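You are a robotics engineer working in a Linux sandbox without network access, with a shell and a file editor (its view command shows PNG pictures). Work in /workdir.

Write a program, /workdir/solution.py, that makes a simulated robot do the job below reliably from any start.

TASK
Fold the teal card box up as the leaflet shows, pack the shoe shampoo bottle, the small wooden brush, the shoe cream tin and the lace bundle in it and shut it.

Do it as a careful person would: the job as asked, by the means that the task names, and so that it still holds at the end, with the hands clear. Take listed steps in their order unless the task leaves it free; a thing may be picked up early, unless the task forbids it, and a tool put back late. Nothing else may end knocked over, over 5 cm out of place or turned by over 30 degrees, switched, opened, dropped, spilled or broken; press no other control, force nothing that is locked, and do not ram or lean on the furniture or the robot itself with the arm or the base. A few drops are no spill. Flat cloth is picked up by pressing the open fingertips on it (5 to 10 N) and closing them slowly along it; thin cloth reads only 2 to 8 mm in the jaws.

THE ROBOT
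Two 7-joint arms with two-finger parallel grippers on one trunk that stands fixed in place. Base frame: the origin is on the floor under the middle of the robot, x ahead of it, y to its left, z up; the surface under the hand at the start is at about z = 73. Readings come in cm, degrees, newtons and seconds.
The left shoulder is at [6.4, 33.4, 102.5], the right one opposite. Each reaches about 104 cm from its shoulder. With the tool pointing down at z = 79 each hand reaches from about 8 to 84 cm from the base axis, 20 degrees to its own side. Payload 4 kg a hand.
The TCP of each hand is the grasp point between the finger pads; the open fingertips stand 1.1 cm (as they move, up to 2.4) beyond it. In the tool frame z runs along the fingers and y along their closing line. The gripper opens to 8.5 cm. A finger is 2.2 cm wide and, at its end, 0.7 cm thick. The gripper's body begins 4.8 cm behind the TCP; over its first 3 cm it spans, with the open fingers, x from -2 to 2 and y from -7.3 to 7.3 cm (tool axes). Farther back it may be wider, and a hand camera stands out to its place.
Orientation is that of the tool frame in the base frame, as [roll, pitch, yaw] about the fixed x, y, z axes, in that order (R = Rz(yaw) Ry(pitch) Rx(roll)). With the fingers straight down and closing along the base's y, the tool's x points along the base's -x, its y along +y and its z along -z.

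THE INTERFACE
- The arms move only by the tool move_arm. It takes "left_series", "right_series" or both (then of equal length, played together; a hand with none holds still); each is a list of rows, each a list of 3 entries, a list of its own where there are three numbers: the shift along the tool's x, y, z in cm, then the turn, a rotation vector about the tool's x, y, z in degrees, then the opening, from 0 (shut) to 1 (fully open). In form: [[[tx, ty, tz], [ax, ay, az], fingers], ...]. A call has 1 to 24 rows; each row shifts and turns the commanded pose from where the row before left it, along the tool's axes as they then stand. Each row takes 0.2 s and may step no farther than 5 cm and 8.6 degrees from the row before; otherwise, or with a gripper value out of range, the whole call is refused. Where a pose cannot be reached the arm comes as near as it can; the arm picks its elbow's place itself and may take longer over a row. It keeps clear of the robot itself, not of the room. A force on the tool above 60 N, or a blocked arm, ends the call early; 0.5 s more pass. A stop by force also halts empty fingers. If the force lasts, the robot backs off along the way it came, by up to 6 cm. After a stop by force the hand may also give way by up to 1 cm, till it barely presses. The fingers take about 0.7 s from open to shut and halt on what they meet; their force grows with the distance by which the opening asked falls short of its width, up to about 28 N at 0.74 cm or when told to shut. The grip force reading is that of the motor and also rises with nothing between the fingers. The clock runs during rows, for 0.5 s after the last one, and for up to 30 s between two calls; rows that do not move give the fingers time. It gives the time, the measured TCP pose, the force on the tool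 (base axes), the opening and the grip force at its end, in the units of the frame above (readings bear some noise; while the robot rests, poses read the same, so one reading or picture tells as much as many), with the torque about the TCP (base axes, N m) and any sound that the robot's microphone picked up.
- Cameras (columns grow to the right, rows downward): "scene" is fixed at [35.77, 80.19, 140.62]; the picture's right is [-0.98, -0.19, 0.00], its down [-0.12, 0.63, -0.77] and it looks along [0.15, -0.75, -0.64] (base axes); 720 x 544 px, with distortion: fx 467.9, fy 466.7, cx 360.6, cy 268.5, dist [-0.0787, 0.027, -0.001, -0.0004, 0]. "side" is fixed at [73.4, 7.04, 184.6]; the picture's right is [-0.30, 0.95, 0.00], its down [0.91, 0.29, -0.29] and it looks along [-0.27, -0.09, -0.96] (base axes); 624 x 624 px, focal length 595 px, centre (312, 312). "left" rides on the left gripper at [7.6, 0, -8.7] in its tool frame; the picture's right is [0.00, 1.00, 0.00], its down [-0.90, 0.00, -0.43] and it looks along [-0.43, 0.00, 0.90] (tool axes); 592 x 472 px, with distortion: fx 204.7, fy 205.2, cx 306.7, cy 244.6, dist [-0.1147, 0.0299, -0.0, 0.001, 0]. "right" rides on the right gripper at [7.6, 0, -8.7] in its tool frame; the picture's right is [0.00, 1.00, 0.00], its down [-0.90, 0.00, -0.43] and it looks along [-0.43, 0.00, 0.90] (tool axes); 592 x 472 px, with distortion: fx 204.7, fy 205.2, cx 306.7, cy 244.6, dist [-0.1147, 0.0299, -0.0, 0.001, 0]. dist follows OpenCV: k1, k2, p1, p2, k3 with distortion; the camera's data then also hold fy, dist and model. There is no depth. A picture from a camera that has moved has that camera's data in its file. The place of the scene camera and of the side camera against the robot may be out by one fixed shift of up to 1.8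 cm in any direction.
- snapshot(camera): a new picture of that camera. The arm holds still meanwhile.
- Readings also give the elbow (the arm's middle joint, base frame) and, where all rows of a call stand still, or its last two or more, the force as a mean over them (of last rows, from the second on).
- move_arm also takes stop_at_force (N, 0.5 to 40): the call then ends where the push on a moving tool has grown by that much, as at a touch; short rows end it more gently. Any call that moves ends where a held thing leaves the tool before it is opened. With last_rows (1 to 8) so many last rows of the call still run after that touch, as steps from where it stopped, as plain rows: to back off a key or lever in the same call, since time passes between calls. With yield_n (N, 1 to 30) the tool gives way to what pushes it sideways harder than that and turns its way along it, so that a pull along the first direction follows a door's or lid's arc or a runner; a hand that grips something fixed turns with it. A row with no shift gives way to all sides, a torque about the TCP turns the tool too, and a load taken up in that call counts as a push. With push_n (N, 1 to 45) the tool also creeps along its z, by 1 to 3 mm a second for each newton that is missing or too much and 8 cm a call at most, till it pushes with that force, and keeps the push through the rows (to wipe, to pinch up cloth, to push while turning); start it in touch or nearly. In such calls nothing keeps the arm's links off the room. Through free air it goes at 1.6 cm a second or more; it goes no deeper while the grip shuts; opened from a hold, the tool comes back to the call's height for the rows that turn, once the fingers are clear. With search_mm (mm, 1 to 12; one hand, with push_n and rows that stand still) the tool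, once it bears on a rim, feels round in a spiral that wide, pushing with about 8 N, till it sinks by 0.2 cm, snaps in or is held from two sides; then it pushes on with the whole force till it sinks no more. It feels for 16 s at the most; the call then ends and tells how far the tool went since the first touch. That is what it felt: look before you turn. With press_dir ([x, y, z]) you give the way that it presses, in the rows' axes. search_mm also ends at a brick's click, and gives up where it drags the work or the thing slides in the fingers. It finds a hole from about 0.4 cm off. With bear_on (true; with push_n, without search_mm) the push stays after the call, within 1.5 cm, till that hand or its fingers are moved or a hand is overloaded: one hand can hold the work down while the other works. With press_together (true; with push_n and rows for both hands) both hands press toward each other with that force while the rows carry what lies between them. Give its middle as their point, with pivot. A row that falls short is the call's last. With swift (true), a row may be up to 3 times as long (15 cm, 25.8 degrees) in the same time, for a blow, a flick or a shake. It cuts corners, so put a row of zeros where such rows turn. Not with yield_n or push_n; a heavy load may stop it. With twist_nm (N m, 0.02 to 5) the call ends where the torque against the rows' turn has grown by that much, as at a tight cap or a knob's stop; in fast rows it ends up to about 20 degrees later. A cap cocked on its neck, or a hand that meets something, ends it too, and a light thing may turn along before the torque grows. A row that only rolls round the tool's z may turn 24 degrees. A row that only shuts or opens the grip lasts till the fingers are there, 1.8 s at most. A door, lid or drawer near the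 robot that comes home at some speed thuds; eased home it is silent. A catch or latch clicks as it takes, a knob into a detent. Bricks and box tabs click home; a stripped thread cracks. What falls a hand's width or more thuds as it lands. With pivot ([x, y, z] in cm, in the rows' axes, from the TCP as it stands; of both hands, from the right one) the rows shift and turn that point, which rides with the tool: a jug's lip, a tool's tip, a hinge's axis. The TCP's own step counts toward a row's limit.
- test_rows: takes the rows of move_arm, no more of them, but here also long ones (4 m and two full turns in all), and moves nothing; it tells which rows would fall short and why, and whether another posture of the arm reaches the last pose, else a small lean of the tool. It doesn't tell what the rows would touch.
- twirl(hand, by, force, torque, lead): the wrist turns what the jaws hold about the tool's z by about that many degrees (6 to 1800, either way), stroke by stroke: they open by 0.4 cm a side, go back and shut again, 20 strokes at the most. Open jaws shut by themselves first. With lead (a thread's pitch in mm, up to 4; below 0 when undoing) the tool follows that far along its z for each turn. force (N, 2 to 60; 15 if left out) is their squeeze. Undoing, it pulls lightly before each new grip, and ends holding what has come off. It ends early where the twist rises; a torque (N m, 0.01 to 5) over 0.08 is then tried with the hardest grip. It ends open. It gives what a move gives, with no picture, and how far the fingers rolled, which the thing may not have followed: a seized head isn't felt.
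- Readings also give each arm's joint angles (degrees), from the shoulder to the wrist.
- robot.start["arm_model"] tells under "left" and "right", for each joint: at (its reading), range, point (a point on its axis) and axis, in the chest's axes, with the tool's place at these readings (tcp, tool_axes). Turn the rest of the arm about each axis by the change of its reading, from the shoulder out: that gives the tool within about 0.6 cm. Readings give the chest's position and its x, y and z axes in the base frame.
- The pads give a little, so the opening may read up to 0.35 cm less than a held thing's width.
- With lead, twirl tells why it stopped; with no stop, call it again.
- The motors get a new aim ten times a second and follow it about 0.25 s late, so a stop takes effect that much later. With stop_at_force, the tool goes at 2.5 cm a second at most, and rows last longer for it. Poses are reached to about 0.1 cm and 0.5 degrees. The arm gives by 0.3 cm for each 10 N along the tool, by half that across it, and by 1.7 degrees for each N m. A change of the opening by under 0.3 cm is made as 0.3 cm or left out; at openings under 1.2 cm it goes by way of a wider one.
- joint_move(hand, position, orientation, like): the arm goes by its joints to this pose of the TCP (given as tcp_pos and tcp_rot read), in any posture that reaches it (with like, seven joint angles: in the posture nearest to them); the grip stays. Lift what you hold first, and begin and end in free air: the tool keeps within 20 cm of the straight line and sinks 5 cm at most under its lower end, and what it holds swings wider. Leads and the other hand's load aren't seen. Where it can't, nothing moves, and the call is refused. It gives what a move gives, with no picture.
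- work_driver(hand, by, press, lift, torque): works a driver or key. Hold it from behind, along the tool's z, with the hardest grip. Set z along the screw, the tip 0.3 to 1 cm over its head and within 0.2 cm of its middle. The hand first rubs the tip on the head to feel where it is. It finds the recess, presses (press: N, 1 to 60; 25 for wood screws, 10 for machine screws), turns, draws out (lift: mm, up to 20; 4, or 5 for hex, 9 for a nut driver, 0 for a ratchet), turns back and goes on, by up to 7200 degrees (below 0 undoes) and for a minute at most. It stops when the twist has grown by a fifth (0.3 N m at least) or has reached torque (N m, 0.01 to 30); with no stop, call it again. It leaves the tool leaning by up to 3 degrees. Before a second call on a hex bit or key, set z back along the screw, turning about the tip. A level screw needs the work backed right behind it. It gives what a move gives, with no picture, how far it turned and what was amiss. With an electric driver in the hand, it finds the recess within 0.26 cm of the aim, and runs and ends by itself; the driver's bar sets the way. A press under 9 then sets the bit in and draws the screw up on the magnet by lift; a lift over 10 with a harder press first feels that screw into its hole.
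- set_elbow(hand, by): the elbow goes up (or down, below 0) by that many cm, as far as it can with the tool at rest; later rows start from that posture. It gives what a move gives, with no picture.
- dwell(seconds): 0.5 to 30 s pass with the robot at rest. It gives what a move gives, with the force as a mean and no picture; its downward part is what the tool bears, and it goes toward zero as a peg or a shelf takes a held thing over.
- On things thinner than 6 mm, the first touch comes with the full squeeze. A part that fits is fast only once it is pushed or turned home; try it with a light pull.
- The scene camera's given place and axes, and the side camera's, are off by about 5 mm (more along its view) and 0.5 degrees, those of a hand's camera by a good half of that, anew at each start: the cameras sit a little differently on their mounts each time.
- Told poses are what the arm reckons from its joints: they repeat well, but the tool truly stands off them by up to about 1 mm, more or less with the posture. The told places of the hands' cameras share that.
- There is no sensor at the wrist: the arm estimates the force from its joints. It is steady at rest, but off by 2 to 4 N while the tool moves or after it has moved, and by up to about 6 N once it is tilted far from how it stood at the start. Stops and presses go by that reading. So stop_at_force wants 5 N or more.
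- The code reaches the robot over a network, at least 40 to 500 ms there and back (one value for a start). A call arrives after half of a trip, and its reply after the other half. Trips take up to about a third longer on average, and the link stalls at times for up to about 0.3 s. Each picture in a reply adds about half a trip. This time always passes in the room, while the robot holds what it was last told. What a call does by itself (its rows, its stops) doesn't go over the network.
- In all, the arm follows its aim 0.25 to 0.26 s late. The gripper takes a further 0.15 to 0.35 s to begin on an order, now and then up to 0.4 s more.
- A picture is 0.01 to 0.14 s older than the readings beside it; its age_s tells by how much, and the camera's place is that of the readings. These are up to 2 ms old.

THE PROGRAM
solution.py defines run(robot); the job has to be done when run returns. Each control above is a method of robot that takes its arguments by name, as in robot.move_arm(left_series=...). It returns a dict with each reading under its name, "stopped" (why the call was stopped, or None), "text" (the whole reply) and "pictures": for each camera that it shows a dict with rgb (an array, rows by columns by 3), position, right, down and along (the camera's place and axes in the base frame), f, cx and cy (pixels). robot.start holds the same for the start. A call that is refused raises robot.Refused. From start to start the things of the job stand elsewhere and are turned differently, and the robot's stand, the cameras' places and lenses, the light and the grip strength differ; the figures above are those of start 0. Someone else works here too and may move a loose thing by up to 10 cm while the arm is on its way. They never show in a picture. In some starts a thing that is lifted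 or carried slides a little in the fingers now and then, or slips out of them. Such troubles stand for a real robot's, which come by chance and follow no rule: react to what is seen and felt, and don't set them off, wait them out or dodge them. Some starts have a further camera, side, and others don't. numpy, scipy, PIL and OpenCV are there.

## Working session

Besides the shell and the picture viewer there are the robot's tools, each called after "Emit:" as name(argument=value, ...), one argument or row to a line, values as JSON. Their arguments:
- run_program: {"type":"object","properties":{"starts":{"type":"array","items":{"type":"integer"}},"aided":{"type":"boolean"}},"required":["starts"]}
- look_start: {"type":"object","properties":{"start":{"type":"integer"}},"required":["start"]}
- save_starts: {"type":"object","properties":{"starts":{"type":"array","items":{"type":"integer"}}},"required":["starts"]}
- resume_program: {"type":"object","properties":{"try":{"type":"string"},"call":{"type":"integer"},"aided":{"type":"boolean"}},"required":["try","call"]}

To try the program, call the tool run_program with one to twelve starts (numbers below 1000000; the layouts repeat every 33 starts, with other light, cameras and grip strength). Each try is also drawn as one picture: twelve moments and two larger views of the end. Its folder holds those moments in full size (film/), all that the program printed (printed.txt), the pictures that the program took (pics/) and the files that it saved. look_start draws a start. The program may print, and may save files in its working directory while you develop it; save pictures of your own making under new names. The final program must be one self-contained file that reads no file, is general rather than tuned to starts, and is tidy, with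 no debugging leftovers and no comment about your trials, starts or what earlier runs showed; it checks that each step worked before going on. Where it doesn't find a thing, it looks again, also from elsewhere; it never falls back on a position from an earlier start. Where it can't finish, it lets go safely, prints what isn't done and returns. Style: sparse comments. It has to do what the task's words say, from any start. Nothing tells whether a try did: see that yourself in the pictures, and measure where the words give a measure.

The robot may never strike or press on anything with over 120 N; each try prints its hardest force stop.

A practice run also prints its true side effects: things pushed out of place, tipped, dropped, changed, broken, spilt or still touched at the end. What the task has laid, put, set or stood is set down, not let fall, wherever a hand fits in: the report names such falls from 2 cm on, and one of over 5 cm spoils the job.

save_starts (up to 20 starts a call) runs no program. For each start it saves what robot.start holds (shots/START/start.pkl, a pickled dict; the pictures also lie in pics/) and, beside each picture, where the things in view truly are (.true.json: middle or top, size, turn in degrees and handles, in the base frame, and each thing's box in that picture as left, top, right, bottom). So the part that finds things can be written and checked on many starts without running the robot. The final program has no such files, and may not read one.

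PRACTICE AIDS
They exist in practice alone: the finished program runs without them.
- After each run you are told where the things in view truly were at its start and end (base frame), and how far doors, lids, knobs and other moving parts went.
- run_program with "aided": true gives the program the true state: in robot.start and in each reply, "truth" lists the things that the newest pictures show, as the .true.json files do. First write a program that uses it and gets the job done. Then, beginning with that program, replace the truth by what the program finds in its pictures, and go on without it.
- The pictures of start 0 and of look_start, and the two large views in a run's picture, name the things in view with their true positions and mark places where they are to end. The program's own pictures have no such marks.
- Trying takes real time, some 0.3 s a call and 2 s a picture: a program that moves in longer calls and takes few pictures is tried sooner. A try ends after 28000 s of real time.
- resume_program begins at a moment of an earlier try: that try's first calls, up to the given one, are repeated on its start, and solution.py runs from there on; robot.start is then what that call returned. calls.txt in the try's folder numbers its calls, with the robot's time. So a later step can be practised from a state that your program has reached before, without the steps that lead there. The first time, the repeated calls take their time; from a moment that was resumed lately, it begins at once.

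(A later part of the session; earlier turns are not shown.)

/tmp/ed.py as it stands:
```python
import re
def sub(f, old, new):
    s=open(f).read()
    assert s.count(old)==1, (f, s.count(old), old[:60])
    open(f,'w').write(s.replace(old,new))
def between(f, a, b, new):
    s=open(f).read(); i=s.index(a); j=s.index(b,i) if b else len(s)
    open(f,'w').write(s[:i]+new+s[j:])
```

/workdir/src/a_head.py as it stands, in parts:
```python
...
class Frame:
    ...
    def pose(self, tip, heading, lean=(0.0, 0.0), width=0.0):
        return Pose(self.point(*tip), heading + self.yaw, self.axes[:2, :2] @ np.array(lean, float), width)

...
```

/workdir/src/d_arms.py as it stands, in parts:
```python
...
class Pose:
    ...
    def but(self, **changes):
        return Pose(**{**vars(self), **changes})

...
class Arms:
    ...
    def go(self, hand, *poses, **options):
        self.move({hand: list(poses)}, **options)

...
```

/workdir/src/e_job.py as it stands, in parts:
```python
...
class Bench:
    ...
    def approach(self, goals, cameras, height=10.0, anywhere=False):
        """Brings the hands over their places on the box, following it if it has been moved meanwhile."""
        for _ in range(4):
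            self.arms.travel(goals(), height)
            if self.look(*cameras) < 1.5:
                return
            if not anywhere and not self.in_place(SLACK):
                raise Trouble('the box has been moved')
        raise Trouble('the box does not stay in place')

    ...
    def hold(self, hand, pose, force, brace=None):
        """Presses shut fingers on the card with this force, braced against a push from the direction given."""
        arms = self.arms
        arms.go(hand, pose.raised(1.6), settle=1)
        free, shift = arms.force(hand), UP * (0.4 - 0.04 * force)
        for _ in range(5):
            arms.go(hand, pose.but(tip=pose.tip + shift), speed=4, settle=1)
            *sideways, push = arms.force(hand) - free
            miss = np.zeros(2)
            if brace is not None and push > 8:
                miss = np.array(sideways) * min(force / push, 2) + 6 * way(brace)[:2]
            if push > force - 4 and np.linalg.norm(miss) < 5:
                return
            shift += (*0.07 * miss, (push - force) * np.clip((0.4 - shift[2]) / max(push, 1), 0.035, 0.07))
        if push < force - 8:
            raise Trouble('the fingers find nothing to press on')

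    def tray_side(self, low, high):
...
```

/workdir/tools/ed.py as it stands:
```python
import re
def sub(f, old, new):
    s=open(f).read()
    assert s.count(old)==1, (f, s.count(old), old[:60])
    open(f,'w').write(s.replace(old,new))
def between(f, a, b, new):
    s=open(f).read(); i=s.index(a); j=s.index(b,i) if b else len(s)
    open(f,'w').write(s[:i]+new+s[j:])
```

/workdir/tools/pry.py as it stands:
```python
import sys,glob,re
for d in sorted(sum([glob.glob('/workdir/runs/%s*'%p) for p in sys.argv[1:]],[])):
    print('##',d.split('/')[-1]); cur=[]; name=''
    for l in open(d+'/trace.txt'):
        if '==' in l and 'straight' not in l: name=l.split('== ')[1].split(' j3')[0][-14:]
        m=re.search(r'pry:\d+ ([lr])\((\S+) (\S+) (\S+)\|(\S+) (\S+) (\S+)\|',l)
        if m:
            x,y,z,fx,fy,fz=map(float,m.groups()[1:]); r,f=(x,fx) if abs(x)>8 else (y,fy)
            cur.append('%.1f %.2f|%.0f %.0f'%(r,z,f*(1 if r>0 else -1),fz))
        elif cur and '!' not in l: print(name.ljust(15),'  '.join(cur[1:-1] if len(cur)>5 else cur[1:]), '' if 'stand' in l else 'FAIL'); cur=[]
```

Emit:
run_program(
  starts=[41,60,37,38,40,39],
  aided=true,
)

```text
start 41: the program ran to its end; ended at 493 s after 282 calls; force stops 0; side effects: none; picture: runs/048_start41/film.png
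truly, at the start (base frame, cm): teal card box middle [63.8, 22.0, 73.1], turned 12.0 degrees; shoe shampoo bottle middle [80.7, -25.9, 74.4], turned -94.0 degrees; teal card box inside top [63.7, 22.1, 73.3], turned 12.0 degrees; small wooden brush middle [74.2, -25.3, 74.5], turned -99.0 degrees; shoe cream tin middle [67.2, -24.6, 74.4], turned -96.0 degrees; lace bundle middle [60.3, -23.9, 74.3], turned -92.0 degrees; teal card box left side middle [51.0, 19.2, 73.1], turned to 0.0 degrees (shut 90.0, open 0.0); teal card box left front ear middle [53.5, 7.7, 73.1], turned to -0.0 degrees (shut 90.0, open 0.0); teal card box left back ear middle [48.5, 30.7, 73.1], turned to 0.0 degrees (shut 90.0, open 0.0); teal card box front wall middle [66.3, 10.2, 73.1], turned to -0.0 degrees (shut 90.0, open 0.0); teal card box back wall middle [61.2, 33.8, 73.1], turned to -0.0 degrees (shut 90.0, open 0.0); teal card box wall top middle [67.0, 7.0, 73.1], turned to -0.0 degrees (shut 90.0, open 0.0); teal card box inner wall middle [67.7, 3.9, 73.1], turned to 0.0 degrees (shut 90.0, open 0.0); teal card box left lid wing middle [47.0, 42.9, 73.1], turned to 0.0 degrees (shut 90.0, open 0.0); teal card box right side middle [76.5, 24.8, 73.1], turned to 0.0 degrees (shut 90.0, open 0.0); teal card box lid middle [58.8, 45.1, 73.1], turned to 0.0 degrees (shut 90.0, open 0.0)
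truly, at the end (base frame, cm): teal card box middle [55.4, 4.7, 73.2], turned 0.0 degrees; shoe shampoo bottle middle [80.7, -25.9, 74.4], turned -94.0 degrees; teal card box inside top [55.4, 4.9, 73.3], turned 0.0 degrees; small wooden brush middle [74.2, -25.3, 74.5], turned -99.0 degrees; shoe cream tin middle [67.2, -24.6, 74.4], turned -96.0 degrees; lace bundle middle [60.3, -23.9, 74.3], turned -92.0 degrees; teal card box wall top middle [55.3, -4.1, 79.0], turned to 83.1 degrees (shut 90.0, open 0.0); teal card box left front ear middle [48.0, -4.1, 76.1], turned to 89.6 degrees (shut 90.0, open 0.0); teal card box front wall middle [55.3, -4.4, 76.1], turned to 89.6 degrees (shut 90.0, open 0.0); teal card box inner wall middle [55.3, -3.7, 76.2], turned to 96.1 degrees (shut 90.0, open 0.0); teal card box lid flap middle [55.6, 39.5, 73.2], turned to 0.1 degrees (shut 90.0, open 0.0); teal card box right front ear middle [62.6, -4.2, 76.1], turned to 89.6 degrees (shut 90.0, open 0.0); teal card box left side middle [45.2, 4.8, 76.1], turned to 89.0 degrees (shut 90.0, open 0.0); teal card box left lid wing middle [43.6, 28.8, 73.2], turned to 0.1 degrees (shut 90.0, open 0.0); cream goods tray middle [70.8, -25.0, 73.6], turned -96.0 degrees; teal card box lid middle [55.5, 28.4, 73.1], turned to 0.0 degrees (shut 90.0, open 0.0)
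truly, parts that move: teal card box left side turns from 90 (shut) to 0 (open) degrees: 0 at the start, -1.2 to 150.6 on the way, 89 at the end; teal card box left front ear turns from 90 (shut) to 0 (open) degrees: -0 at the start, -43.9 to 150.2 on the way, 89.6 at the end; teal card box left back ear turns from 90 (shut) to 0 (open) degrees: 0 at the start, -43.8 to 149.6 on the way, 83.9 at the end; teal card box front wall turns from 90 (shut) to 0 (open) degrees: -0 at the start, -1 to 90.5 on the way, 89.6 at the end; teal card box back wall turns from 90 (shut) to 0 (open) degrees: -0 at the start, -2.5 to 0.1 on the way, -0 at the end; teal card box wall top turns from 90 (shut) to 0 (open) degrees: -0 at the start, -0.4 to 85.4 on the way, 83.1 at the end; teal card box inner wall turns from 90 (shut) to 0 (open) degrees: 0 at the start, 0 to 127.8 on the way, 96.1 at the end; teal card box left lid wing turns from 90 (shut) to 0 (open) degrees: 0 at the start, 0 to 0.1 on the way, 0.1 at the end
fold a lid wing up: stopped in row 2 (right hand): the arm was blocked; the commanded pose is now the measured one
fold a lid wing up: stopped in row 3 (right hand): the arm was blocked; the commanded pose is now the measured one
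fold a lid wing up: stopped in row 3 (right hand): the arm was blocked; the commanded pose is now the measured one
fold a lid wing up: stopped in row 3 (right hand): the arm was blocked; the commanded pose is now the measured one
fold a lid wing up: stopped in row 2 (right hand): the arm was blocked; the commanded pose is now the measured one
GAVE UP fold a lid wing up
end 277 484.7 ['fold a lid wing up', 'fold a lid wing up', 'fold a lid wing up', 'fold a lid wing up', 'fold a lid wing up']

start 60: the program ran to its end; ended at 582 s after 290 calls; force stops 0; side effects: none; picture: runs/048_start60/film.png
truly, at the start (base frame, cm): teal card box middle [62.0, 26.7, 73.1], turned 147.0 degrees; shoe shampoo bottle middle [82.4, -44.4, 74.4], turned -165.0 degrees; teal card box inside top [61.9, 26.6, 73.3], turned 147.0 degrees; small wooden brush middle [80.9, -37.9, 74.5], turned -170.0 degrees; shoe cream tin middle [79.3, -31.1, 74.4], turned -167.0 degrees; lace bundle middle [77.8, -24.4, 74.3], turned -163.0 degrees; teal card box right lid wing middle [39.0, 13.0, 73.1], turned to 0.0 degrees (shut 90.0, open 0.0); teal card box lid middle [49.3, 6.8, 73.1], turned to -0.0 degrees (shut 90.0, open 0.0); teal card box back wall middle [55.5, 16.5, 73.1], turned to -0.0 degrees (shut 90.0, open 0.0); teal card box right back ear middle [44.7, 23.9, 73.1], turned to 0.0 degrees (shut 90.0, open 0.0); teal card box lid flap middle [43.3, -2.5, 73.1], turned to 0.0 degrees (shut 90.0, open 0.0); teal card box left lid wing middle [59.1, 0.0, 73.1], turned to 0.0 degrees (shut 90.0, open 0.0); teal card box left back ear middle [66.6, 9.8, 73.1], turned to 0.0 degrees (shut 90.0, open 0.0); teal card box right side middle [51.0, 33.8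, 73.1], turned to 0.0 degrees (shut 90.0, open 0.0); teal card box left side middle [73.0, 19.6, 73.1], turned to -0.0 degrees (shut 90.0, open 0.0)
truly, at the end (base frame, cm): teal card box middle [55.0, 4.7, 73.2], turned -1.0 degrees; shoe shampoo bottle middle [82.4, -44.4, 74.4], turned -165.0 degrees; teal card box inside top [55.0, 4.8, 73.3], turned -1.0 degrees; small wooden brush middle [80.9, -37.9, 74.5], turned -170.0 degrees; shoe cream tin middle [79.3, -31.1, 74.4], turned -167.0 degrees; lace bundle middle [77.8, -24.4, 74.3], turned -163.0 degrees; teal card box wall top middle [54.9, -4.2, 79.0], turned to 80.4 degrees (shut 90.0, open 0.0); teal card box left front ear middle [47.6, -4.1, 76.1], turned to 89.6 degrees (shut 90.0, open 0.0); teal card box front wall middle [54.9, -4.5, 76.1], turned to 89.6 degrees (shut 90.0, open 0.0); teal card box inner wall middle [54.9, -3.8, 76.2], turned to 98.8 degrees (shut 90.0, open 0.0); teal card box lid flap middle [55.5, 39.4, 73.2], turned to 0.1 degrees (shut 90.0, open 0.0); teal card box left side middle [44.8, 4.8, 76.1], turned to 89.1 degrees (shut 90.0, open 0.0); teal card box left lid wing middle [43.3, 28.8, 73.2], turned to 0.1 degrees (shut 90.0, open 0.0); teal card box lid middle [55.3, 28.3, 73.1], turned to 0.0 degrees (shut 90.0, open 0.0); teal card box right side middle [65.2, 4.5, 76.1], turned to 89.2 degrees (shut 90.0, open 0.0); teal card box left back ear middle [47.8, 13.9, 76.1], turned to 84.1 degrees (shut 90.0, open 0.0)
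truly, parts that move: teal card box right lid wing turns from 90 (shut) to 0 (open) degrees: 0 at the start, 0 to 0.1 on the way, 0.1 at the end; teal card box lid turns from 90 (shut) to 0 (open) degrees: -0 at the start, -0 to 0.9 on the way, 0 at the end; teal card box back wall turns from 90 (shut) to 0 (open) degrees: -0 at the start, -3.1 to 0.1 on the way, -0 at the end; teal card box right back ear turns from 90 (shut) to 0 (open) degrees: 0 at the start, -51.2 to 150.9 on the way, 84 at the end; teal card box lid flap turns from 90 (shut) to 0 (open) degrees: 0 at the start, 0 to 0.1 on the way, 0.1 at the end; teal card box left lid wing turns from 90 (shut) to 0 (open) degrees: 0 at the start, 0 to 0.1 on the way, 0.1 at the end; teal card box left back ear turns from 90 (shut) to 0 (open) degrees: 0 at the start, -39 to 149.8 on the way, 84.1 at the end; teal card box right side turns from 90 (shut) to 0 (open) degrees: 0 at the start, -2 to 152.7 on the way, 89.2 at the end
fold a lid wing up: stopped in row 3 (right hand): the arm was blocked; the commanded pose is now the measured one
fold a lid wing up: stopped in row 3 (right hand): the arm was blocked; the commanded pose is now the measured one
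fold a lid wing up: stopped in row 3 (right hand): the arm was blocked; the commanded pose is now the measured one
fold a lid wing up: stopped in row 2 (right hand): the arm was blocked; the commanded pose is now the measured one
fold a lid wing up: stopped in row 3 (right hand): the arm was blocked; the commanded pose is now the measured one
GAVE UP fold a lid wing up
end 285 572.6 ['fold a lid wing up', 'fold a lid wing up', 'fold a lid wing up', 'fold a lid wing up', 'fold a lid wing up']

start 37: the program ran to its end; ended at 521 s after 277 calls; force stops 0; side effects: none; picture: runs/048_start37/film.png
truly, at the start (base frame, cm): teal card box middle [56.3, 27.7, 73.1], turned -7.0 degrees; shoe shampoo bottle middle [56.4, -32.6, 74.4], turned -176.0 degrees; teal card box inside top [56.4, 27.8, 73.3], turned -7.0 degrees; small wooden brush middle [56.1, -26.0, 74.5], turned 179.0 degrees; shoe cream tin middle [55.9, -19.0, 74.4], turned -178.0 degrees; lace bundle middle [55.7, -12.1, 74.3], turned -174.0 degrees; cream goods tray middle [56.0, -22.6, 73.6], turned -178.0 degrees; teal card box front wall middle [54.8, 15.7, 73.1], turned to -0.0 degrees (shut 90.0, open 0.0); teal card box wall top middle [54.4, 12.5, 73.1], turned to -0.0 degrees (shut 90.0, open 0.0); teal card box left front ear middle [41.9, 17.6, 73.1], turned to -0.0 degrees (shut 90.0, open 0.0); teal card box inner wall middle [54.0, 9.3, 73.1], turned to 0.0 degrees (shut 90.0, open 0.0); teal card box left side middle [43.4, 29.3, 73.1], turned to 0.0 degrees (shut 90.0, open 0.0); teal card box right front ear middle [67.8, 14.4, 73.1], turned to -0.0 degrees (shut 90.0, open 0.0); teal card box right side middle [69.3, 26.0, 73.1], turned to 0.0 degrees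 (shut 90.0, open 0.0); teal card box back wall middle [57.8, 39.6, 73.1], turned to -0.0 degrees (shut 90.0, open 0.0); teal card box left back ear middle [44.8, 41.0, 73.1], turned to 0.0 degrees (shut 90.0, open 0.0)
truly, at the end (base frame, cm): teal card box middle [54.1, 6.4, 73.2], turned -1.0 degrees; shoe shampoo bottle middle [56.4, -32.6, 74.4], turned -176.0 degrees; teal card box inside top [54.1, 6.6, 73.3], turned -1.0 degrees; small wooden brush middle [56.1, -26.0, 74.5], turned 179.0 degrees; shoe cream tin middle [55.9, -19.0, 74.4], turned -178.0 degrees; lace bundle middle [55.7, -12.1, 74.3], turned -174.0 degrees; teal card box wall top middle [54.0, -2.4, 79.0], turned to 84.8 degrees (shut 90.0, open 0.0); teal card box left front ear middle [46.7, -2.4, 76.1], turned to 89.6 degrees (shut 90.0, open 0.0); cream goods tray middle [56.0, -22.6, 73.6], turned -178.0 degrees; teal card box front wall middle [54.0, -2.8, 76.1], turned to 89.5 degrees (shut 90.0, open 0.0); teal card box lid flap middle [54.5, 41.1, 73.2], turned to 0.0 degrees (shut 90.0, open 0.0); teal card box inner wall middle [54.0, -2.1, 76.2], turned to 94.5 degrees (shut 90.0, open 0.0); teal card box left lid wing middle [42.4, 30.5, 73.2], turned to 0.1 degrees (shut 90.0, open 0.0); teal card box right front ear middle [61.3, -2.5, 76.1], turned to 89.6 degrees (shut 90.0, open 0.0); teal card box left side middle [43.9, 6.5, 76.1], turned to 89.0 degrees (shut 90.0, open 0.0); teal card box lid middle [54.3, 30.0, 73.1], turned to -0.0 degrees (shut 90.0, open 0.0)
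truly, parts that move: teal card box front wall turns from 90 (shut) to 0 (open) degrees: -0 at the start, -0.8 to 90.4 on the way, 89.5 at the end; teal card box wall top turns from 90 (shut) to 0 (open) degrees: -0 at the start, -0.8 to 86.7 on the way, 84.8 at the end; teal card box left front ear turns from 90 (shut) to 0 (open) degrees: -0 at the start, -44.9 to 151 on the way, 89.6 at the end; teal card box inner wall turns from 90 (shut) to 0 (open) degrees: 0 at the start, 0 to 127.6 on the way, 94.5 at the end; teal card box left side turns from 90 (shut) to 0 (open) degrees: 0 at the start, 0 to 151 on the way, 89 at the end; teal card box right front ear turns from 90 (shut) to 0 (open) degrees: -0 at the start, -36.8 to 149.4 on the way, 89.6 at the end; teal card box right side turns from 90 (shut) to 0 (open) degrees: 0 at the start, 0 to 149 on the way, 89 at the end; teal card box back wall turns from 90 (shut) to 0 (open) degrees: -0 at the start, -1.3 to 0.1 on the way, -0 at the end
fold a lid wing up: stopped in row 3 (right hand): the arm was blocked; the commanded pose is now the measured one
fold a lid wing up: stopped in row 3 (right hand): the arm was blocked; the commanded pose is now the measured one
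fold a lid wing up: stopped in row 3 (right hand): the arm was blocked; the commanded pose is now the measured one
fold a lid wing up: stopped in row 3 (right hand): the arm was blocked; the commanded pose is now the measured one
fold a lid wing up: stopped in row 3 (right hand): the arm was blocked; the commanded pose is now the measured one
GAVE UP fold a lid wing up
end 272 511.8 ['fold a lid wing up', 'fold a lid wing up', 'fold a lid wing up', 'fold a lid wing up', 'fold a lid wing up']

start 38: the program ran to its end; ended at 52 s after 26 calls; force stops 0; side effects: none; picture: runs/048_start38/film.png
truly, at the start (base frame, cm): teal card box middle [49.9, 19.0, 73.1], turned -166.0 degrees; shoe shampoo bottle middle [40.1, -25.4, 74.4], turned 70.0 degrees; teal card box inside top [49.9, 18.9, 73.3], turned -166.0 degrees; small wooden brush middle [46.2, -27.8, 74.5], turned 65.0 degrees; shoe cream tin middle [52.7, -30.5, 74.4], turned 68.0 degrees; lace bundle middle [59.1, -33.1, 74.3], turned 72.0 degrees; teal card box right back ear middle [40.0, 4.5, 73.1], turned to 0.0 degrees (shut 90.0, open 0.0); teal card box back wall middle [52.7, 7.3, 73.1], turned to -0.0 degrees (shut 90.0, open 0.0); teal card box right lid wing middle [43.9, -7.1, 73.1], turned to 0.0 degrees (shut 90.0, open 0.0); teal card box lid middle [55.4, -3.9, 73.1], turned to 0.0 degrees (shut 90.0, open 0.0); teal card box right side middle [37.2, 16.0, 73.1], turned to 0.0 degrees (shut 90.0, open 0.0); cream goods tray middle [49.4, -29.1, 73.6], turned 68.0 degrees; teal card box left back ear middle [65.3, 10.7, 73.1], turned to 0.0 degrees (shut 90.0, open 0.0); teal card box left lid wing middle [67.2, -1.5, 73.1], turned to 0.0 degrees (shut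 90.0, open 0.0); teal card box lid flap middle [58.1, -14.7, 73.1], turned to 0.0 degrees (shut 90.0, open 0.0); teal card box left side middle [62.6, 22.1, 73.1], turned to 0.0 degrees (shut 90.0, open 0.0)
truly, at the end (base frame, cm): teal card box middle [49.9, 19.0, 73.1], turned -166.0 degrees; shoe shampoo bottle middle [40.1, -25.4, 74.4], turned 70.0 degrees; teal card box inside top [49.9, 18.9, 73.3], turned -166.0 degrees; small wooden brush middle [46.2, -27.8, 74.5], turned 65.0 degrees; shoe cream tin middle [52.7, -30.5, 74.4], turned 68.0 degrees; lace bundle middle [59.1, -33.1, 74.3], turned 72.0 degrees; teal card box right lid wing middle [43.9, -7.1, 73.1], turned to 0.0 degrees (shut 90.0, open 0.0); cream goods tray middle [49.4, -29.1, 73.6], turned 68.0 degrees; teal card box inner wall middle [45.5, 37.0, 73.1], turned to -0.0 degrees (shut 90.0, open 0.0); teal card box wall top middle [46.3, 33.9, 73.1], turned to -0.0 degrees (shut 90.0, open 0.0); teal card box lid flap middle [58.1, -14.7, 73.1], turned to 0.0 degrees (shut 90.0, open 0.0); teal card box front wall middle [47.1, 30.8, 73.1], turned to -0.0 degrees (shut 90.0, open 0.0); teal card box lid middle [55.4, -3.9, 73.1], turned to 0.0 degrees (shut 90.0, open 0.0); teal card box right back ear middle [40.0, 4.5, 73.1], turned to 0.0 degrees (shut 90.0, open 0.0); teal card box right front ear middle [34.4, 27.4, 73.1], turned to -0.0 degrees (shut 90.0, open 0.0); teal card box left front ear middle [59.8, 33.5, 73.1], turned to -0.0 degrees (shut 90.0, open 0.0)
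truly, parts that move: teal card box right back ear turns from 90 (shut) to 0 (open) degrees: 0 at the start, 0 to 0 on the way, 0 at the end; teal card box back wall turns from 90 (shut) to 0 (open) degrees: -0 at the start, -0 to -0 on the way, -0 at the end; teal card box right lid wing turns from 90 (shut) to 0 (open) degrees: 0 at the start, 0 to 0 on the way, 0 at the end; teal card box lid turns from 90 (shut) to 0 (open) degrees: 0 at the start, 0 to 0 on the way, 0 at the end; teal card box right side turns from 90 (shut) to 0 (open) degrees: 0 at the start, 0 to 0 on the way, 0 at the end; teal card box left back ear turns from 90 (shut) to 0 (open) degrees: 0 at the start, 0 to 0 on the way, 0 at the end; teal card box left lid wing turns from 90 (shut) to 0 (open) degrees: 0 at the start, 0 to 0 on the way, 0 at the end; teal card box lid flap turns from 90 (shut) to 0 (open) degrees: 0 at the start, 0 to 0 on the way, 0 at the end
GAVE UP the tray is nowhere to be seen
end 24 45.7 []

start 40: the program ran to its end; ended at 504 s after 287 calls; force stops 0; side effects: none; picture: runs/048_start40/film.png
truly, at the start (base frame, cm): teal card box middle [60.6, 23.8, 73.1], turned -24.0 degrees; shoe shampoo bottle middle [56.2, -26.4, 74.4], turned 35.0 degrees; teal card box inside top [60.7, 23.9, 73.3], turned -24.0 degrees; small wooden brush middle [59.9, -31.9, 74.5], turned 30.0 degrees; shoe cream tin middle [63.6, -37.8, 74.4], turned 33.0 degrees; lace bundle middle [67.4, -43.6, 74.3], turned 37.0 degrees; teal card box inner wall middle [53.0, 6.9, 73.1], turned to 0.0 degrees (shut 90.0, open 0.0); teal card box wall top middle [54.3, 9.8, 73.1], turned to -0.0 degrees (shut 90.0, open 0.0); teal card box front wall middle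 [55.6, 12.8, 73.1], turned to -0.0 degrees (shut 90.0, open 0.0); teal card box right front ear middle [67.6, 7.6, 73.1], turned to -0.0 degrees (shut 90.0, open 0.0); cream goods tray middle [61.7, -34.8, 73.6], turned 33.0 degrees; teal card box left front ear middle [43.9, 18.5, 73.1], turned to -0.0 degrees (shut 90.0, open 0.0); teal card box right side middle [72.5, 18.3, 73.1], turned to 0.0 degrees (shut 90.0, open 0.0); teal card box left side middle [48.8, 29.2, 73.1], turned to 0.0 degrees (shut 90.0, open 0.0)
truly, at the end (base frame, cm): teal card box middle [50.7, 4.6, 73.2], turned 0.0 degrees; shoe shampoo bottle middle [56.2, -26.4, 74.4], turned 35.0 degrees; teal card box inside top [50.7, 4.7, 73.3], turned 0.0 degrees; small wooden brush middle [59.9, -31.9, 74.5], turned 30.0 degrees; shoe cream tin middle [63.6, -37.8, 74.4], turned 33.0 degrees; lace bundle middle [67.4, -43.6, 74.3], turned 37.0 degrees; teal card box wall top middle [50.7, -4.3, 79.0], turned to 83.9 degrees (shut 90.0, open 0.0); teal card box left front ear middle [43.4, -4.2, 76.1], turned to 89.6 degrees (shut 90.0, open 0.0); teal card box front wall middle [50.7, -4.6, 76.1], turned to 89.5 degrees (shut 90.0, open 0.0); teal card box inner wall middle [50.7, -3.9, 76.2], turned to 95.4 degrees (shut 90.0, open 0.0); teal card box lid flap middle [50.9, 39.3, 73.2], turned to 0.0 degrees (shut 90.0, open 0.0); teal card box right front ear middle [57.9, -4.3, 76.1], turned to 89.6 degrees (shut 90.0, open 0.0); teal card box left side middle [40.5, 4.6, 76.1], turned to 89.0 degrees (shut 90.0, open 0.0); cream goods tray middle [61.7, -34.8, 73.6], turned 33.0 degrees; teal card box lid middle [50.9, 28.2, 73.1], turned to 0.0 degrees (shut 90.0, open 0.0); teal card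 box left lid wing middle [38.9, 28.6, 73.2], turned to 0.1 degrees (shut 90.0, open 0.0)
truly, parts that move: teal card box inner wall turns from 90 (shut) to 0 (open) degrees: 0 at the start, 0 to 133.4 on the way, 95.4 at the end; teal card box wall top turns from 90 (shut) to 0 (open) degrees: -0 at the start, -0.8 to 86.8 on the way, 83.9 at the end; teal card box front wall turns from 90 (shut) to 0 (open) degrees: -0 at the start, -0.8 to 90.5 on the way, 89.5 at the end; teal card box right front ear turns from 90 (shut) to 0 (open) degrees: -0 at the start, -44.2 to 150 on the way, 89.6 at the end; teal card box left front ear turns from 90 (shut) to 0 (open) degrees: -0 at the start, -49.4 to 150.5 on the way, 89.6 at the end; teal card box right side turns from 90 (shut) to 0 (open) degrees: 0 at the start, 0 to 150.7 on the way, 89 at the end; teal card box left side turns from 90 (shut) to 0 (open) degrees: 0 at the start, -1.3 to 152.1 on the way, 89 at the end; teal card box lid turns from 90 (shut) to 0 (open) degrees: 0 at the start, 0 to 0.2 on the way, 0 at the end
fold a lid wing up: stopped in row 2 (right hand): the arm was blocked; the commanded pose is now the measured one
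fold a lid wing up: stopped in row 3 (right hand): the arm was blocked; the commanded pose is now the measured one
fold a lid wing up: stopped in row 3 (right hand): the arm was blocked; the commanded pose is now the measured one
fold a lid wing up: stopped in row 2 (right hand): the arm was blocked; the commanded pose is now the measured one
fold a lid wing up: stopped in row 3 (right hand): the arm was blocked; the commanded pose is now the measured one
GAVE UP fold a lid wing up
end 282 495.4 ['fold a lid wing up', 'fold a lid wing up', 'fold a lid wing up', 'fold a lid wing up', 'fold a lid wing up']

start 39: the program ran to its end; ended at 50 s after 26 calls; force stops 0; side effects: none; picture: runs/048_start39/film.png
truly, at the start (base frame, cm): teal card box middle [59.7, 19.5, 73.1], turned -164.0 degrees; shoe shampoo bottle middle [68.2, -28.4, 74.4], turned -100.0 degrees; teal card box inside top [59.7, 19.3, 73.3], turned -164.0 degrees; small wooden brush middle [61.8, -27.1, 74.5], turned -105.0 degrees; shoe cream tin middle [54.9, -25.7, 74.4], turned -102.0 degrees; lace bundle middle [48.1, -24.3, 74.3], turned -98.0 degrees; teal card box right side middle [47.1, 15.9, 73.1], turned to 0.0 degrees (shut 90.0, open 0.0); teal card box right front ear middle [43.9, 27.2, 73.1], turned to -0.0 degrees (shut 90.0, open 0.0); teal card box front wall middle [56.4, 31.1, 73.1], turned to -0.0 degrees (shut 90.0, open 0.0); teal card box right back ear middle [50.4, 4.6, 73.1], turned to 0.0 degrees (shut 90.0, open 0.0); cream goods tray middle [58.4, -26.4, 73.6], turned -102.0 degrees; teal card box wall top middle [55.5, 34.2, 73.1], turned to -0.0 degrees (shut 90.0, open 0.0); teal card box back wall middle [63.0, 7.9, 73.1],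 turned to -0.0 degrees (shut 90.0, open 0.0); teal card box inner wall middle [54.6, 37.2, 73.1], turned to -0.0 degrees (shut 90.0, open 0.0); teal card box left side middle [72.2, 23.1, 73.1], turned to 0.0 degrees (shut 90.0, open 0.0); teal card box left front ear middle [69.0, 34.4, 73.1], turned to -0.0 degrees (shut 90.0, open 0.0)
truly, at the end (base frame, cm): teal card box middle [59.7, 19.5, 73.1], turned -164.0 degrees; shoe shampoo bottle middle [68.2, -28.4, 74.4], turned -100.0 degrees; teal card box inside top [59.7, 19.3, 73.3], turned -164.0 degrees; small wooden brush middle [61.8, -27.1, 74.5], turned -105.0 degrees; shoe cream tin middle [54.9, -25.7, 74.4], turned -102.0 degrees; lace bundle middle [48.1, -24.3, 74.3], turned -98.0 degrees; cream goods tray middle [58.4, -26.4, 73.6], turned -102.0 degrees; teal card box right lid wing middle [54.8, -6.9, 73.1], turned to 0.0 degrees (shut 90.0, open 0.0); teal card box inner wall middle [54.6, 37.2, 73.1], turned to -0.0 degrees (shut 90.0, open 0.0); teal card box wall top middle [55.5, 34.2, 73.1], turned to -0.0 degrees (shut 90.0, open 0.0); teal card box front wall middle [56.4, 31.1, 73.1], turned to -0.0 degrees (shut 90.0, open 0.0); teal card box lid flap middle [69.3, -13.9, 73.1], turned to 0.0 degrees (shut 90.0, open 0.0); teal card box right back ear middle [50.4, 4.6, 73.1], turned to 0.0 degrees (shut 90.0, open 0.0); teal card box right front ear middle [43.9, 27.2, 73.1], turned to -0.0 degrees (shut 90.0, open 0.0); teal card box lid middle [66.2, -3.3, 73.1], turned to 0.0 degrees (shut 90.0, open 0.0); teal card box left front ear middle [69.0, 34.4, 73.1], turned to -0.0 degrees (shut 90.0, open 0.0)
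truly, parts that move: teal card box right side turns from 90 (shut) to 0 (open) degrees: 0 at the start, 0 to 0 on the way, 0 at the end; teal card box right front ear turns from 90 (shut) to 0 (open) degrees: -0 at the start, -0 to -0 on the way, -0 at the end; teal card box front wall turns from 90 (shut) to 0 (open) degrees: -0 at the start, -0 to -0 on the way, -0 at the end; teal card box right back ear turns from 90 (shut) to 0 (open) degrees: 0 at the start, 0 to 0 on the way, 0 at the end; teal card box wall top turns from 90 (shut) to 0 (open) degrees: -0 at the start, -0 to -0 on the way, -0 at the end; teal card box back wall turns from 90 (shut) to 0 (open) degrees: -0 at the start, -0 to -0 on the way, -0 at the end; teal card box inner wall turns from 90 (shut) to 0 (open) degrees: -0 at the start, -0 to -0 on the way, -0 at the end; teal card box left side turns from 90 (shut) to 0 (open) degrees: 0 at the start, 0 to 0 on the way, 0 at the end
GAVE UP the tray is nowhere to be seen
end 24 44.1 []
```

```bash
cd /workdir; for s in 41 40; do echo "# $s"; grep "hold:\|== fold a\|blocked" runs/048_start$s/trace.txt | grep -v "an ear" | cut -c1-130 | head -32; done; python3 tools/pry.py 048
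```

```text
# 41
28 41 == fold a side up 0 j3 [-30, -7]
31 47 hold:855 r(-0.1 -1.1 2.22|-1 -0 1|w0.0)
32 49 hold:858 r(0.1 -1.0 0.86|-6 -4 20|w0.0)
33 50 hold:858 r(0.0 -0.9 0.86|4 2 29|w0.0)
34 51 hold:858 r(0.0 -0.9 0.85|-1 -4 39|w0.0)
35 52 hold:858 r(0.0 -0.9 0.86|6 2 36|w0.0)
56 90 == fold a side up 0 j3 [-12, -3]
60 96 hold:855 r(-0.1 -1.0 2.28|-1 -0 2|w0.0)
61 97 hold:858 r(0.0 -0.9 0.86|-5 -5 20|w0.0)
62 98 hold:858 r(0.0 -0.9 0.86|-6 -1 35|w0.0)
87 142 hold:855 r(5.9 -19.0 2.18|-0 1 2|w0.0)
88 144 hold:858 r(6.0 -19.0 0.88|-3 -1 9|w0.0)
89 145 hold:858 r(6.0 -19.0 0.85|-6 -3 18|w0.0)
114 200 hold:855 r(-6.1 -19.0 2.24|-0 -0 1|w0.0)
115 201 hold:858 r(-6.0 -19.0 0.87|-1 -1 9|w0.0)
116 202 hold:858 r(-6.0 -19.0 0.85|-3 -4 19|w0.0)
140 256 hold:855 l(-0.3 3.1 1.85|-3 2 0|w0.0)
141 257 hold:858 l(-0.1 3.1 0.45|-7 5 20|w0.0)
142 258 hold:858 l(-0.1 3.1 0.45|-9 6 32|w0.0)
168 308 hold:855 l(-5.2 -8.4 7.69|-2 1 0|w0.0)
169 309 hold:858 l(-5.1 -8.5 6.63|-7 6 27|w0.0) rfe=90 WT=64 IW=109
170 310 hold:858 l(-5.0 -8.4 6.50|-7 6 33|w0.0) WT=73 IW=100
188 344 == fold a lid wing up 0 j3 [-15, -13]
191 350 hold:855 r(0.0 23.4 2.27|-2 0 1|w0.0)
192 352 hold:858 r(0.1 23.7 0.89|-6 -5 16|w0.0)
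193 353 hold:858 r(0.1 23.7 0.91|3 3 27|w0.0)
194 354 hold:858 r(0.1 23.7 0.90|-2 -7 39|w0.0)
195 356   ! stopped in row 2 (right hand): the arm was blocked; the commanded pose is now the measured one
195 356 hold:858 r(0.1 23.6 0.99|-2 0 3|w0.0)
207 374 == fold a lid wing up 1 j3 [-14, -15]
210 380 hold:855 r(0.1 23.5 2.19|-1 -1 0|w0.0)
211 382 hold:858 r(0.2 23.7 0.91|-4 -6 18|w0.0) [55.1 4.2 73.1 y0 t0]
# 40
29 43 == fold a side up 0 j3 [-31, -6]
32 50 hold:855 r(-0.0 -1.0 2.24|0 1 1|w0.0)
33 52 hold:858 r(0.0 -0.9 0.91|-5 -5 23|w0.0)
34 53 hold:858 r(0.1 -0.9 0.91|6 5 29|w0.0)
35 54 hold:858 r(0.1 -0.9 0.90|1 -3 40|w0.0)
36 55 hold:858 r(0.0 -0.9 0.91|8 5 35|w0.0)
57 91 == fold a side up 0 j3 [-16, -3]
61 97 hold:855 r(-0.0 -1.0 2.20|-0 1 1|w0.0)
62 99 hold:858 r(0.1 -0.8 0.90|-4 -6 23|w0.0)
63 100 hold:858 r(0.1 -0.8 0.91|-4 1 34|w0.0)
88 144 hold:855 r(5.9 -19.0 2.18|-0 1 1|w0.0)
89 146 hold:858 r(6.0 -19.0 0.94|-1 -3 10|w0.0)
90 147 hold:858 r(6.0 -19.0 0.93|-3 -5 16|w0.0)
115 204 hold:855 r(-6.0 -19.0 2.20|-1 0 3|w0.0)
116 206 hold:858 r(-6.0 -18.9 0.91|-2 -2 13|w0.0)
117 207 hold:858 r(-6.0 -18.9 0.90|-3 -3 19|w0.0)
141 261 hold:855 l(-0.1 3.1 1.85|-1 -0 0|w0.0)
142 262 hold:858 l(-0.2 3.0 0.48|-5 2 24|w0.0)
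143 263 hold:858 l(-0.2 3.0 0.48|-6 2 31|w0.0)
171 318 hold:855 l(-5.0 -8.6 7.52|-0 -1 1|w0.0)
173 321 hold:858 l(-4.7 -8.5 6.50|-6 4 31|w0.0) WT=71 IW=104
174 322 hold:858 l(-4.7 -8.5 6.49|-7 5 36|w0.0)
191 353 == fold a lid wing up 0 j3 [-13, -12]
194 359 hold:855 r(0.1 23.5 2.29|-1 1 1|w0.0)
195 360 hold:858 r(0.2 23.7 0.96|-4 -4 18|w0.0)
196 362 hold:858 r(0.2 23.6 0.97|3 4 28|w0.0)
197 363 hold:858 r(0.2 23.6 0.96|-0 -4 37|w0.0)
198 364   ! stopped in row 2 (right hand): the arm was blocked; the commanded pose is now the measured one
198 364 hold:858 r(0.2 23.6 1.03|1 1 2|w0.0)
210 383 == fold a lid wing up 1 j3 [-13, -16]
213 389 hold:855 r(0.0 23.5 2.15|-1 1 2|w0.0)
214 390 hold:858 r(0.2 23.7 0.96|-6 -5 20|w0.0)
## 048_start37
ld a side up 0  -17.2 0.03|-1 7  -16.2 0.02|21 10  -16.2 0.03|19 1  -14.8 3.42|19 10 
ld a side up 0  17.0 0.03|0 5  16.0 0.02|22 2  15.8 0.50|19 -0  14.4 3.82|15 7 
e front wall 0  -22.5 0.04|1 6  -21.6 0.04|21 8  -21.6 0.06|18 -0  -20.0 3.86|18 10 
## 048_start38
## 048_start39
## 048_start40
ld a side up 0  -17.1 -0.10|-1 0  -16.3 -0.16|23 4  -16.0 0.17|19 -1  -14.7 3.53|20 10 
ld a side up 0  17.1 0.11|-2 7  16.1 0.09|20 4  15.9 0.54|19 -0  14.5 3.82|15 6 
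e front wall 0  -22.5 0.04|1 7  -21.5 0.03|21 8  -21.4 0.10|18 -0  -19.9 3.86|17 10 
## 048_start41
ld a side up 0  -17.1 -0.19|1 -1  -16.1 -0.19|21 3  -16.0 0.07|20 -2  -14.7 3.43|21 8 
ld a side up 0  17.0 0.04|-4 5  16.0 0.04|19 3  15.9 0.53|19 -1  14.5 3.84|13 7 
e front wall 0  -22.5 0.01|0 6  -21.6 0.01|21 7  -21.5 0.13|19 2  -19.9 3.94|16 11 
## 048_start60
ld a side up 0  17.1 -0.30|-1 1  16.1 -0.42|21 1  16.1 -0.01|17 -1  14.7 3.38|20 10 
ld a side up 0  -17.1 0.07|-2 8  -16.2 0.05|23 4  -16.1 0.49|23 -0  -14.7 3.90|18 10 
e front wall 0  -22.4 0.06|-1 8  -21.8 0.04|22 6  -21.5 0.29|20 1  -20.1 3.91|17 10 
```

```bash
cd /workdir; cat src/c_view.py | sed -n 150,240p; ls runs/048_start38/pics runs/048_start39/pics | grep right.png; cat tools/tile.py | head -20
```

```text
    result.doubt = max(doubt[0], doubt[1], doubt[2] / 4)
    result.fold_doubt = dict(zip(loose, doubt[4:]))
    return result


def mismatch(views, box):
    """The share of the box's picture that the model contradicts."""
    wrong = total = 0
    for view in views:
        mask = view.silhouette(view.rim_points(box)[2]) > 0
        blob = np.isin(view.blobs, np.unique(view.blobs[mask & (view.blobs > 0)]))
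        wood = cv2.connectedComponents((view.warm > 0.18).astype(np.uint8))[1]
        table = np.isin(wood, np.unique(wood[~mask & (wood > 0)]))
        wrong += np.sum(blob & ~mask) + np.sum(mask & table)
        total += np.sum(blob | mask & table)
    return wrong / max(total, 1)


def scan_folds(views, box, ranges):
    """Tries each named fold through its range and keeps what fits the pictures best."""
    for name, (low, high) in ranges.items():
        trials = [Box(*box.origin[:2], box.yaw, {**box.folds, name: angle})
                  for angle in [box.folds[name], *np.linspace(low, high, math.ceil((high - low) / 12) + 1)]]
        box = min(trials, key=lambda trial: mismatch(views, trial) + (0.002 if trial is not trials[0] else 0))
    return box


def locate(views, box, loose, ranges):
    """The box near where it was, or None."""
    for shift in (0, 4, 14):
        guess = search_box(views, box, shift, 2.5 * shift) if shift else box
        if ranges:
            guess = scan_folds(views, fit_box(views, guess, loose, 1.0), ranges)
        found = fit_box(views, guess, loose)
        found.wrong = mismatch(views, found)
        if found.seen > 28 and found.wrong < 0.06 and found.doubt < 0.25:
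            return found
    return None


def find_blank(views):
    """The flat blank anywhere on the table, or None."""
    guesses = [search_box(views, Box(56, 18, yaw), 32, 90) for yaw in (0, 180)]
    fits = [fit_box(views, guess, corrections={view.camera: None for view in views}) for guess in guesses]
    best = max(fits, key=lambda box: box.seen)
    return best if best.share > 0.5 and best.seen > 80 else None


def find_edge(views):
    """The x of the table's near edge, or None."""
    xs, ys = np.arange(18, 56, 0.1), np.arange(-40, 55, 1.0)
    points = np.stack(np.broadcast_arrays(xs[:, None], ys, TABLE), -1)
    score = 0
    for view in views:
        pixels = view.project(points)
        warm, teal = view.sample(view.warm, pixels, np.nan), view.sample(view.teal, pixels, np.nan)
        rise = np.where((teal[:-8] < 0.05) & (warm[8:] > 0.15), np.clip(warm[8:] - warm[:-8], -0.15, 0.15), 0)
        score = score + np.nan_to_num(rise).mean(1)
    return xs[score.argmax() + 4] if score.max() > 0.02 else None


def rounded_box(x, y, length, width, radius):
    """Signed distance to a rounded rectangle."""
    dx, dy = abs(x) - length / 2 + radius, abs(y) - width / 2 + radius
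    return np.hypot(np.maximum(dx, 0), np.maximum(dy, 0)) + np.minimum(np.maximum(dx, dy), 0) - radius


def find_tray(views):
    """Axes on the goods' tray, x along it, or None."""
    step = 0.4
    x, y = np.meshgrid(np.arange(15, 105, step), np.arange(-70, 20, step))
    total = weight = 0
    for view in views:
        pixels = view.project(np.stack([x, y, np.full(x.shape, TABLE + 1)], -1))
        known = (view.sample(view.rgb, pixels).sum(2) > 170) * view.bare(pixels) * (view.sample(view.teal, pixels) < 0.1)
        total = total + known * np.clip((view.sample(view.warm, pixels) - 0.17) / 0.08, -1, 1)
        weight = weight + known
    wood = (total / np.maximum(weight, 1)).astype(np.float32)
    u, v = np.meshgrid(*[np.arange(-45, 46) * step] * 2)
    best = []
    for yaw in range(0, 180, 4):
        depth = rounded_box(u * cos(yaw) + v * sin(yaw), v * cos(yaw) - u * sin(yaw), 27.5, 12.5, 1.5)
        outer, inner = abs(depth - 1.2) < 0.8, abs(depth + 0.9) < 0.6
        score = cv2.filter2D(wood, -1, (outer / outer.sum() - inner / inner.sum()).astype(np.float32),
                             borderType=cv2.BORDER_CONSTANT)
        best.append((score.max(), x.flat[score.argmax()], y.flat[score.argmax()], yaw))
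    if max(best)[0] < 1.0:
        return None
    return Frame(*max(best)[1:])


000_right.png
005_right.png
010_right.png
015_right.png
020_right.png
025_right.png
030_right.png
000_right.png
005_right.png
010_right.png
015_right.png
020_right.png
025_right.png
030_right.png
import sys
from PIL import Image, ImageDraw
# usage: tile.py out cols scale files...
out,cols,sc=sys.argv[1],int(sys.argv[2]),float(sys.argv[3])
fs=sys.argv[4:]
ims=[Image.open(f).convert('RGB') for f in fs]
ims=[i.resize((int(i.width*sc),int(i.height*sc)),Image.LANCZOS) for i in ims]
w=max(i.width for i in ims);h=max(i.height for i in ims)
rows=(len(ims)+cols-1)//cols
W=Image.new('RGB',(w*cols,h*rows))
for k,(i,f) in enumerate(zip(ims,fs)):
    W.paste(i,(w*(k%cols),h*(k//cols))); ImageDraw.Draw(W).text((w*(k%cols)+3,h*(k//cols)+3),f.split('/')[-1],fill=(255,255,0))
W.save(out)
```

```bash
cd /workdir; python3 - <<'EOF'
exec(open('tools/ed.py').read())
f='src/e_job.py'
sub(f,"""0.035, 0.07))
        if push < force - 8:""","""0.035, 0.07))
            # An arm that lags much farther behind its aim counts as blocked.
            shift *= min(1, 3 / np.linalg.norm(shift))
        if push < 0.65 * force:""")
sub(f,"""        for _ in range(5):
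            arms.go(hand, pose.but(tip=pose.tip + shift)""","""        for _ in range(4):
            arms.go(hand, pose.but(tip=pose.tip + shift)""")
EOF
python3 tools/tile.py /tmp/t.png 3 0.7 runs/048_start38/pics/0{05,10,15}_right.png runs/048_start39/pics/0{05,10,15}_right.png; sed -n 1,45p src/c_view.py; cat src/c_view2.py
```

```text
class View:
    """A picture and its camera. The correction is a shift and a turn of the camera on its mount."""

    def __init__(self, camera, picture, correction=np.zeros(6)):
        self.camera = camera
        self.told = np.array(picture['position'], float), np.array([picture[k] for k in ('right', 'down', 'along')], float)
        self.focal = np.array([picture['f'], picture.get('fy') or picture['f']])
        self.centre = np.array([picture['cx'], picture['cy']])
        self.dist = np.zeros(5) if picture.get('dist') is None else np.array(picture['dist'], float)
        self.rgb = cv2.GaussianBlur(np.asarray(picture['rgb'])[..., :3].astype(np.float32), (0, 0), 0.6)
        red, green, blue = np.moveaxis(self.rgb, 2, 0)
        self.teal = (green - red) / (green + red + 20)
        self.warm = (red - blue) / (red + blue + 20)
        self.blobs = cv2.connectedComponents((self.teal > 0.1).astype(np.uint8))[1]
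        self.correct(correction)

    def correct(self, correction):
        self.position = self.told[0] + correction[:3] @ self.told[1]
        self.axes = turn(correction[3:]) @ self.told[1]

    def project(self, points):
        d = (np.asarray(points, float) - self.position) @ self.axes.T
        depth = np.maximum(d[..., 2], 1e-3)
        x, y = d[..., 0] / depth, d[..., 1] / depth
        far = np.maximum(np.hypot(x, y) / 2.4, 1)
        x, y = x / far, y / far
        k1, k2, p1, p2, k3 = self.dist
        r2 = x * x + y * y
        scale = 1 + r2 * (k1 + r2 * (k2 + r2 * k3))
        return np.stack([x * scale + 2 * p1 * x * y + p2 * (r2 + 2 * x * x),
                         y * scale + p1 * (r2 + 2 * y * y) + 2 * p2 * x * y], -1) * self.focal + self.centre

    def sample(self, image, pixels, outside=0.0):
        pixels = pixels.astype(np.float32)
        return cv2.remap(image, pixels[..., 0], pixels[..., 1], cv2.INTER_LINEAR,
                         borderMode=cv2.BORDER_CONSTANT, borderValue=[outside] * 3)

    def rim_points(self, box):
        """The rims of the panels' faces that look toward this camera, and the outward directions there."""
        rims, outs, borders = [], [], []
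        for name, (axes, shift) in box.placed().items():
            panel = PANELS[name]
            facing = (self.position - axes @ panel.hinge - shift) @ axes[:, 2]
            shift = shift + axes[:, 2] * math.copysign(CARD / 2, facing)
            rims.append(panel.rim @ axes.T + shift)
class Good:
    """One of the goods: its size, its place in the box, and the steps in colour across its outline.

    A step is (feature, inner patch, outer patch), a patch is (x from, x to, y from, y to) in one quarter of the top.
    """

    def __init__(self, name, size, place, lean, steps, least):
        self.name, self.place, self.lean, self.least = name, place, lean, least
        self.length, self.width, self.height = size
        self.steps = steps


GOODS = (
    Good('shoe shampoo bottle', (11.0, 3.8, 2.1), (-5.6, -1.4), 12, (
        ('yellow', (2.7, 3.5, 0, 1.6), (3.5, 4.3, 0, 1.6)), ('yellow', (0, 3.2, 1.3, 1.9), (0, 3.2, 1.9, 2.5))), 0.08),
    Good('small wooden brush', (9.0, 3.2, 2.3), (5.8, -1.8), -12, (
        ('wood', (3.3, 4.3, 0, 0.8), (4.5, 5.3, 0, 0.8)), ('wood', (0, 1.8, 0.6, 1.4), (0, 1.8, 1.6, 2.4)),
        ('wood', (1.8, 3.4, 0.5, 1.3), (1.8, 3.4, 1.5, 2.3))), 0.26),
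    Good('lace bundle', (8.4, 2.8, 1.8), (0.2, -2.8), 0, (
        ('tan', (0.6, 1.6, 0, 1.2), (1.6, 2.6, 0, 1.2)), ('tan', (0, 1.4, 0, 1.2), (2.6, 3.8, 0, 0.8)),
        ('cord', (1.7, 3.3, 0.3, 1.3), (1.7, 3.3, 1.5, 2.3)), ('wood', (0, 1.4, 0.6, 1.4), (0, 1.4, 1.6, 2.4))), 0.19),
    Good('shoe cream tin', (5.4, 5.4, 2.0), (0.0, 5.0), 0, (
        ('blue', (1.7, 2.5, 0, 0.8), (2.5, 3.3, 0, 0.8)), ('blue', (0, 0.8, 1.7, 2.5), (0, 0.8, 2.5, 3.3)),
        ('blue', (1.1, 1.7, 1.1, 1.7), (1.9, 2.5, 1.9, 2.5))), 0.12))


def colour_features(rgb):
    red, green, blue = np.moveaxis(rgb, 2, 0)
    warm = (red - blue) / (red + blue + 20)
    light = np.log(red + green + blue + 20)
    yellow = np.clip((2 * green - red - blue) / (2 * green + red + blue + 20) / 0.12 - 0.15, 0, 1) * (warm > 0.2)
    tan = np.clip(warm / 0.24, 0, 1.7) * (1 - yellow)
    return {'yellow': yellow, 'tan': tan, 'wood': tan + 0.6 * light,
            'cord': light + 5 * abs(light - cv2.blur(light, (3, 3))) - 0.5 * abs(warm) / 0.24,
            'blue': np.clip((blue - green) / (blue + green + 20) / 0.18, 0, 1) * (warm < -0.06)}


def find_good(view, good, near, radius, base):
    """Axes on a good that lies on a surface at height base, within radius of a point, or None."""
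    def best(middle, yaw, radius, step, strict=0.85):
        span = np.arange(-round((radius + 5.6) / step), round((radius + 5.6) / step) + 1) * step
        x, y = np.meshgrid(span, span)
        frame = Frame(*middle[:2], yaw)
        pixels = view.project(np.stack([x, y, np.full(x.shape, base + good.height - 0.2)], -1) @ frame.axes.T + frame.origin)
        features = colour_features(view.sample(view.rgb, pixels))
        shown = view.sample(np.ones_like(view.teal), pixels) * view.bare(pixels)

        def mean(image, patch, sx, sy):
            size = [max(round((patch[i + 1] - patch[i]) / step), 1) for i in (0, 2)]
            shift = [sign * (patch[i] + patch[i + 1]) / 2 / step + 0.5 * (1 - n % 2)
                     for i, sign, n in zip((0, 2), (sx, sy), size)]
            return cv2.warpAffine(cv2.blur(image, size), np.c_[np.eye(2), shift], image.shape,
                                  flags=cv2.INTER_LINEAR | cv2.WARP_INVERSE_MAP)

        steps = np.array([mean(features[name], inner, sx, sy) - mean(features[name], outer, sx, sy)
                          for name, inner, outer in good.steps for sx in (1, -1) for sy in (1, -1)])
        whole = cv2.blur(shown, (round(good.length * 0.8 / step), round(good.width / step))) > 0.9
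        score = ((1 - strict) * steps.mean(0) + strict * steps.min(0)) * whole * (np.hypot(x, y) <= radius)
        return score.max(), *frame.point(x.flat[score.argmax()], y.flat[score.argmax()], 0)[:2], yaw

    round_top = good.length == good.width
    _, *middle, yaw = max(best(near, yaw, radius, 0.25) for yaw in range(0, 45 if round_top else 180, 10))
    score, *middle, yaw = max(best(middle, yaw + d, 0.5, 0.1) for d in (-6, -3, 0, 3, 6))
    found = Frame(*max(best(middle, yaw + d, 0.5, 0.1, 0.1) for d in range(-6, 7, 2))[1:])
    found.score = score
    return found if score > good.least else None
```

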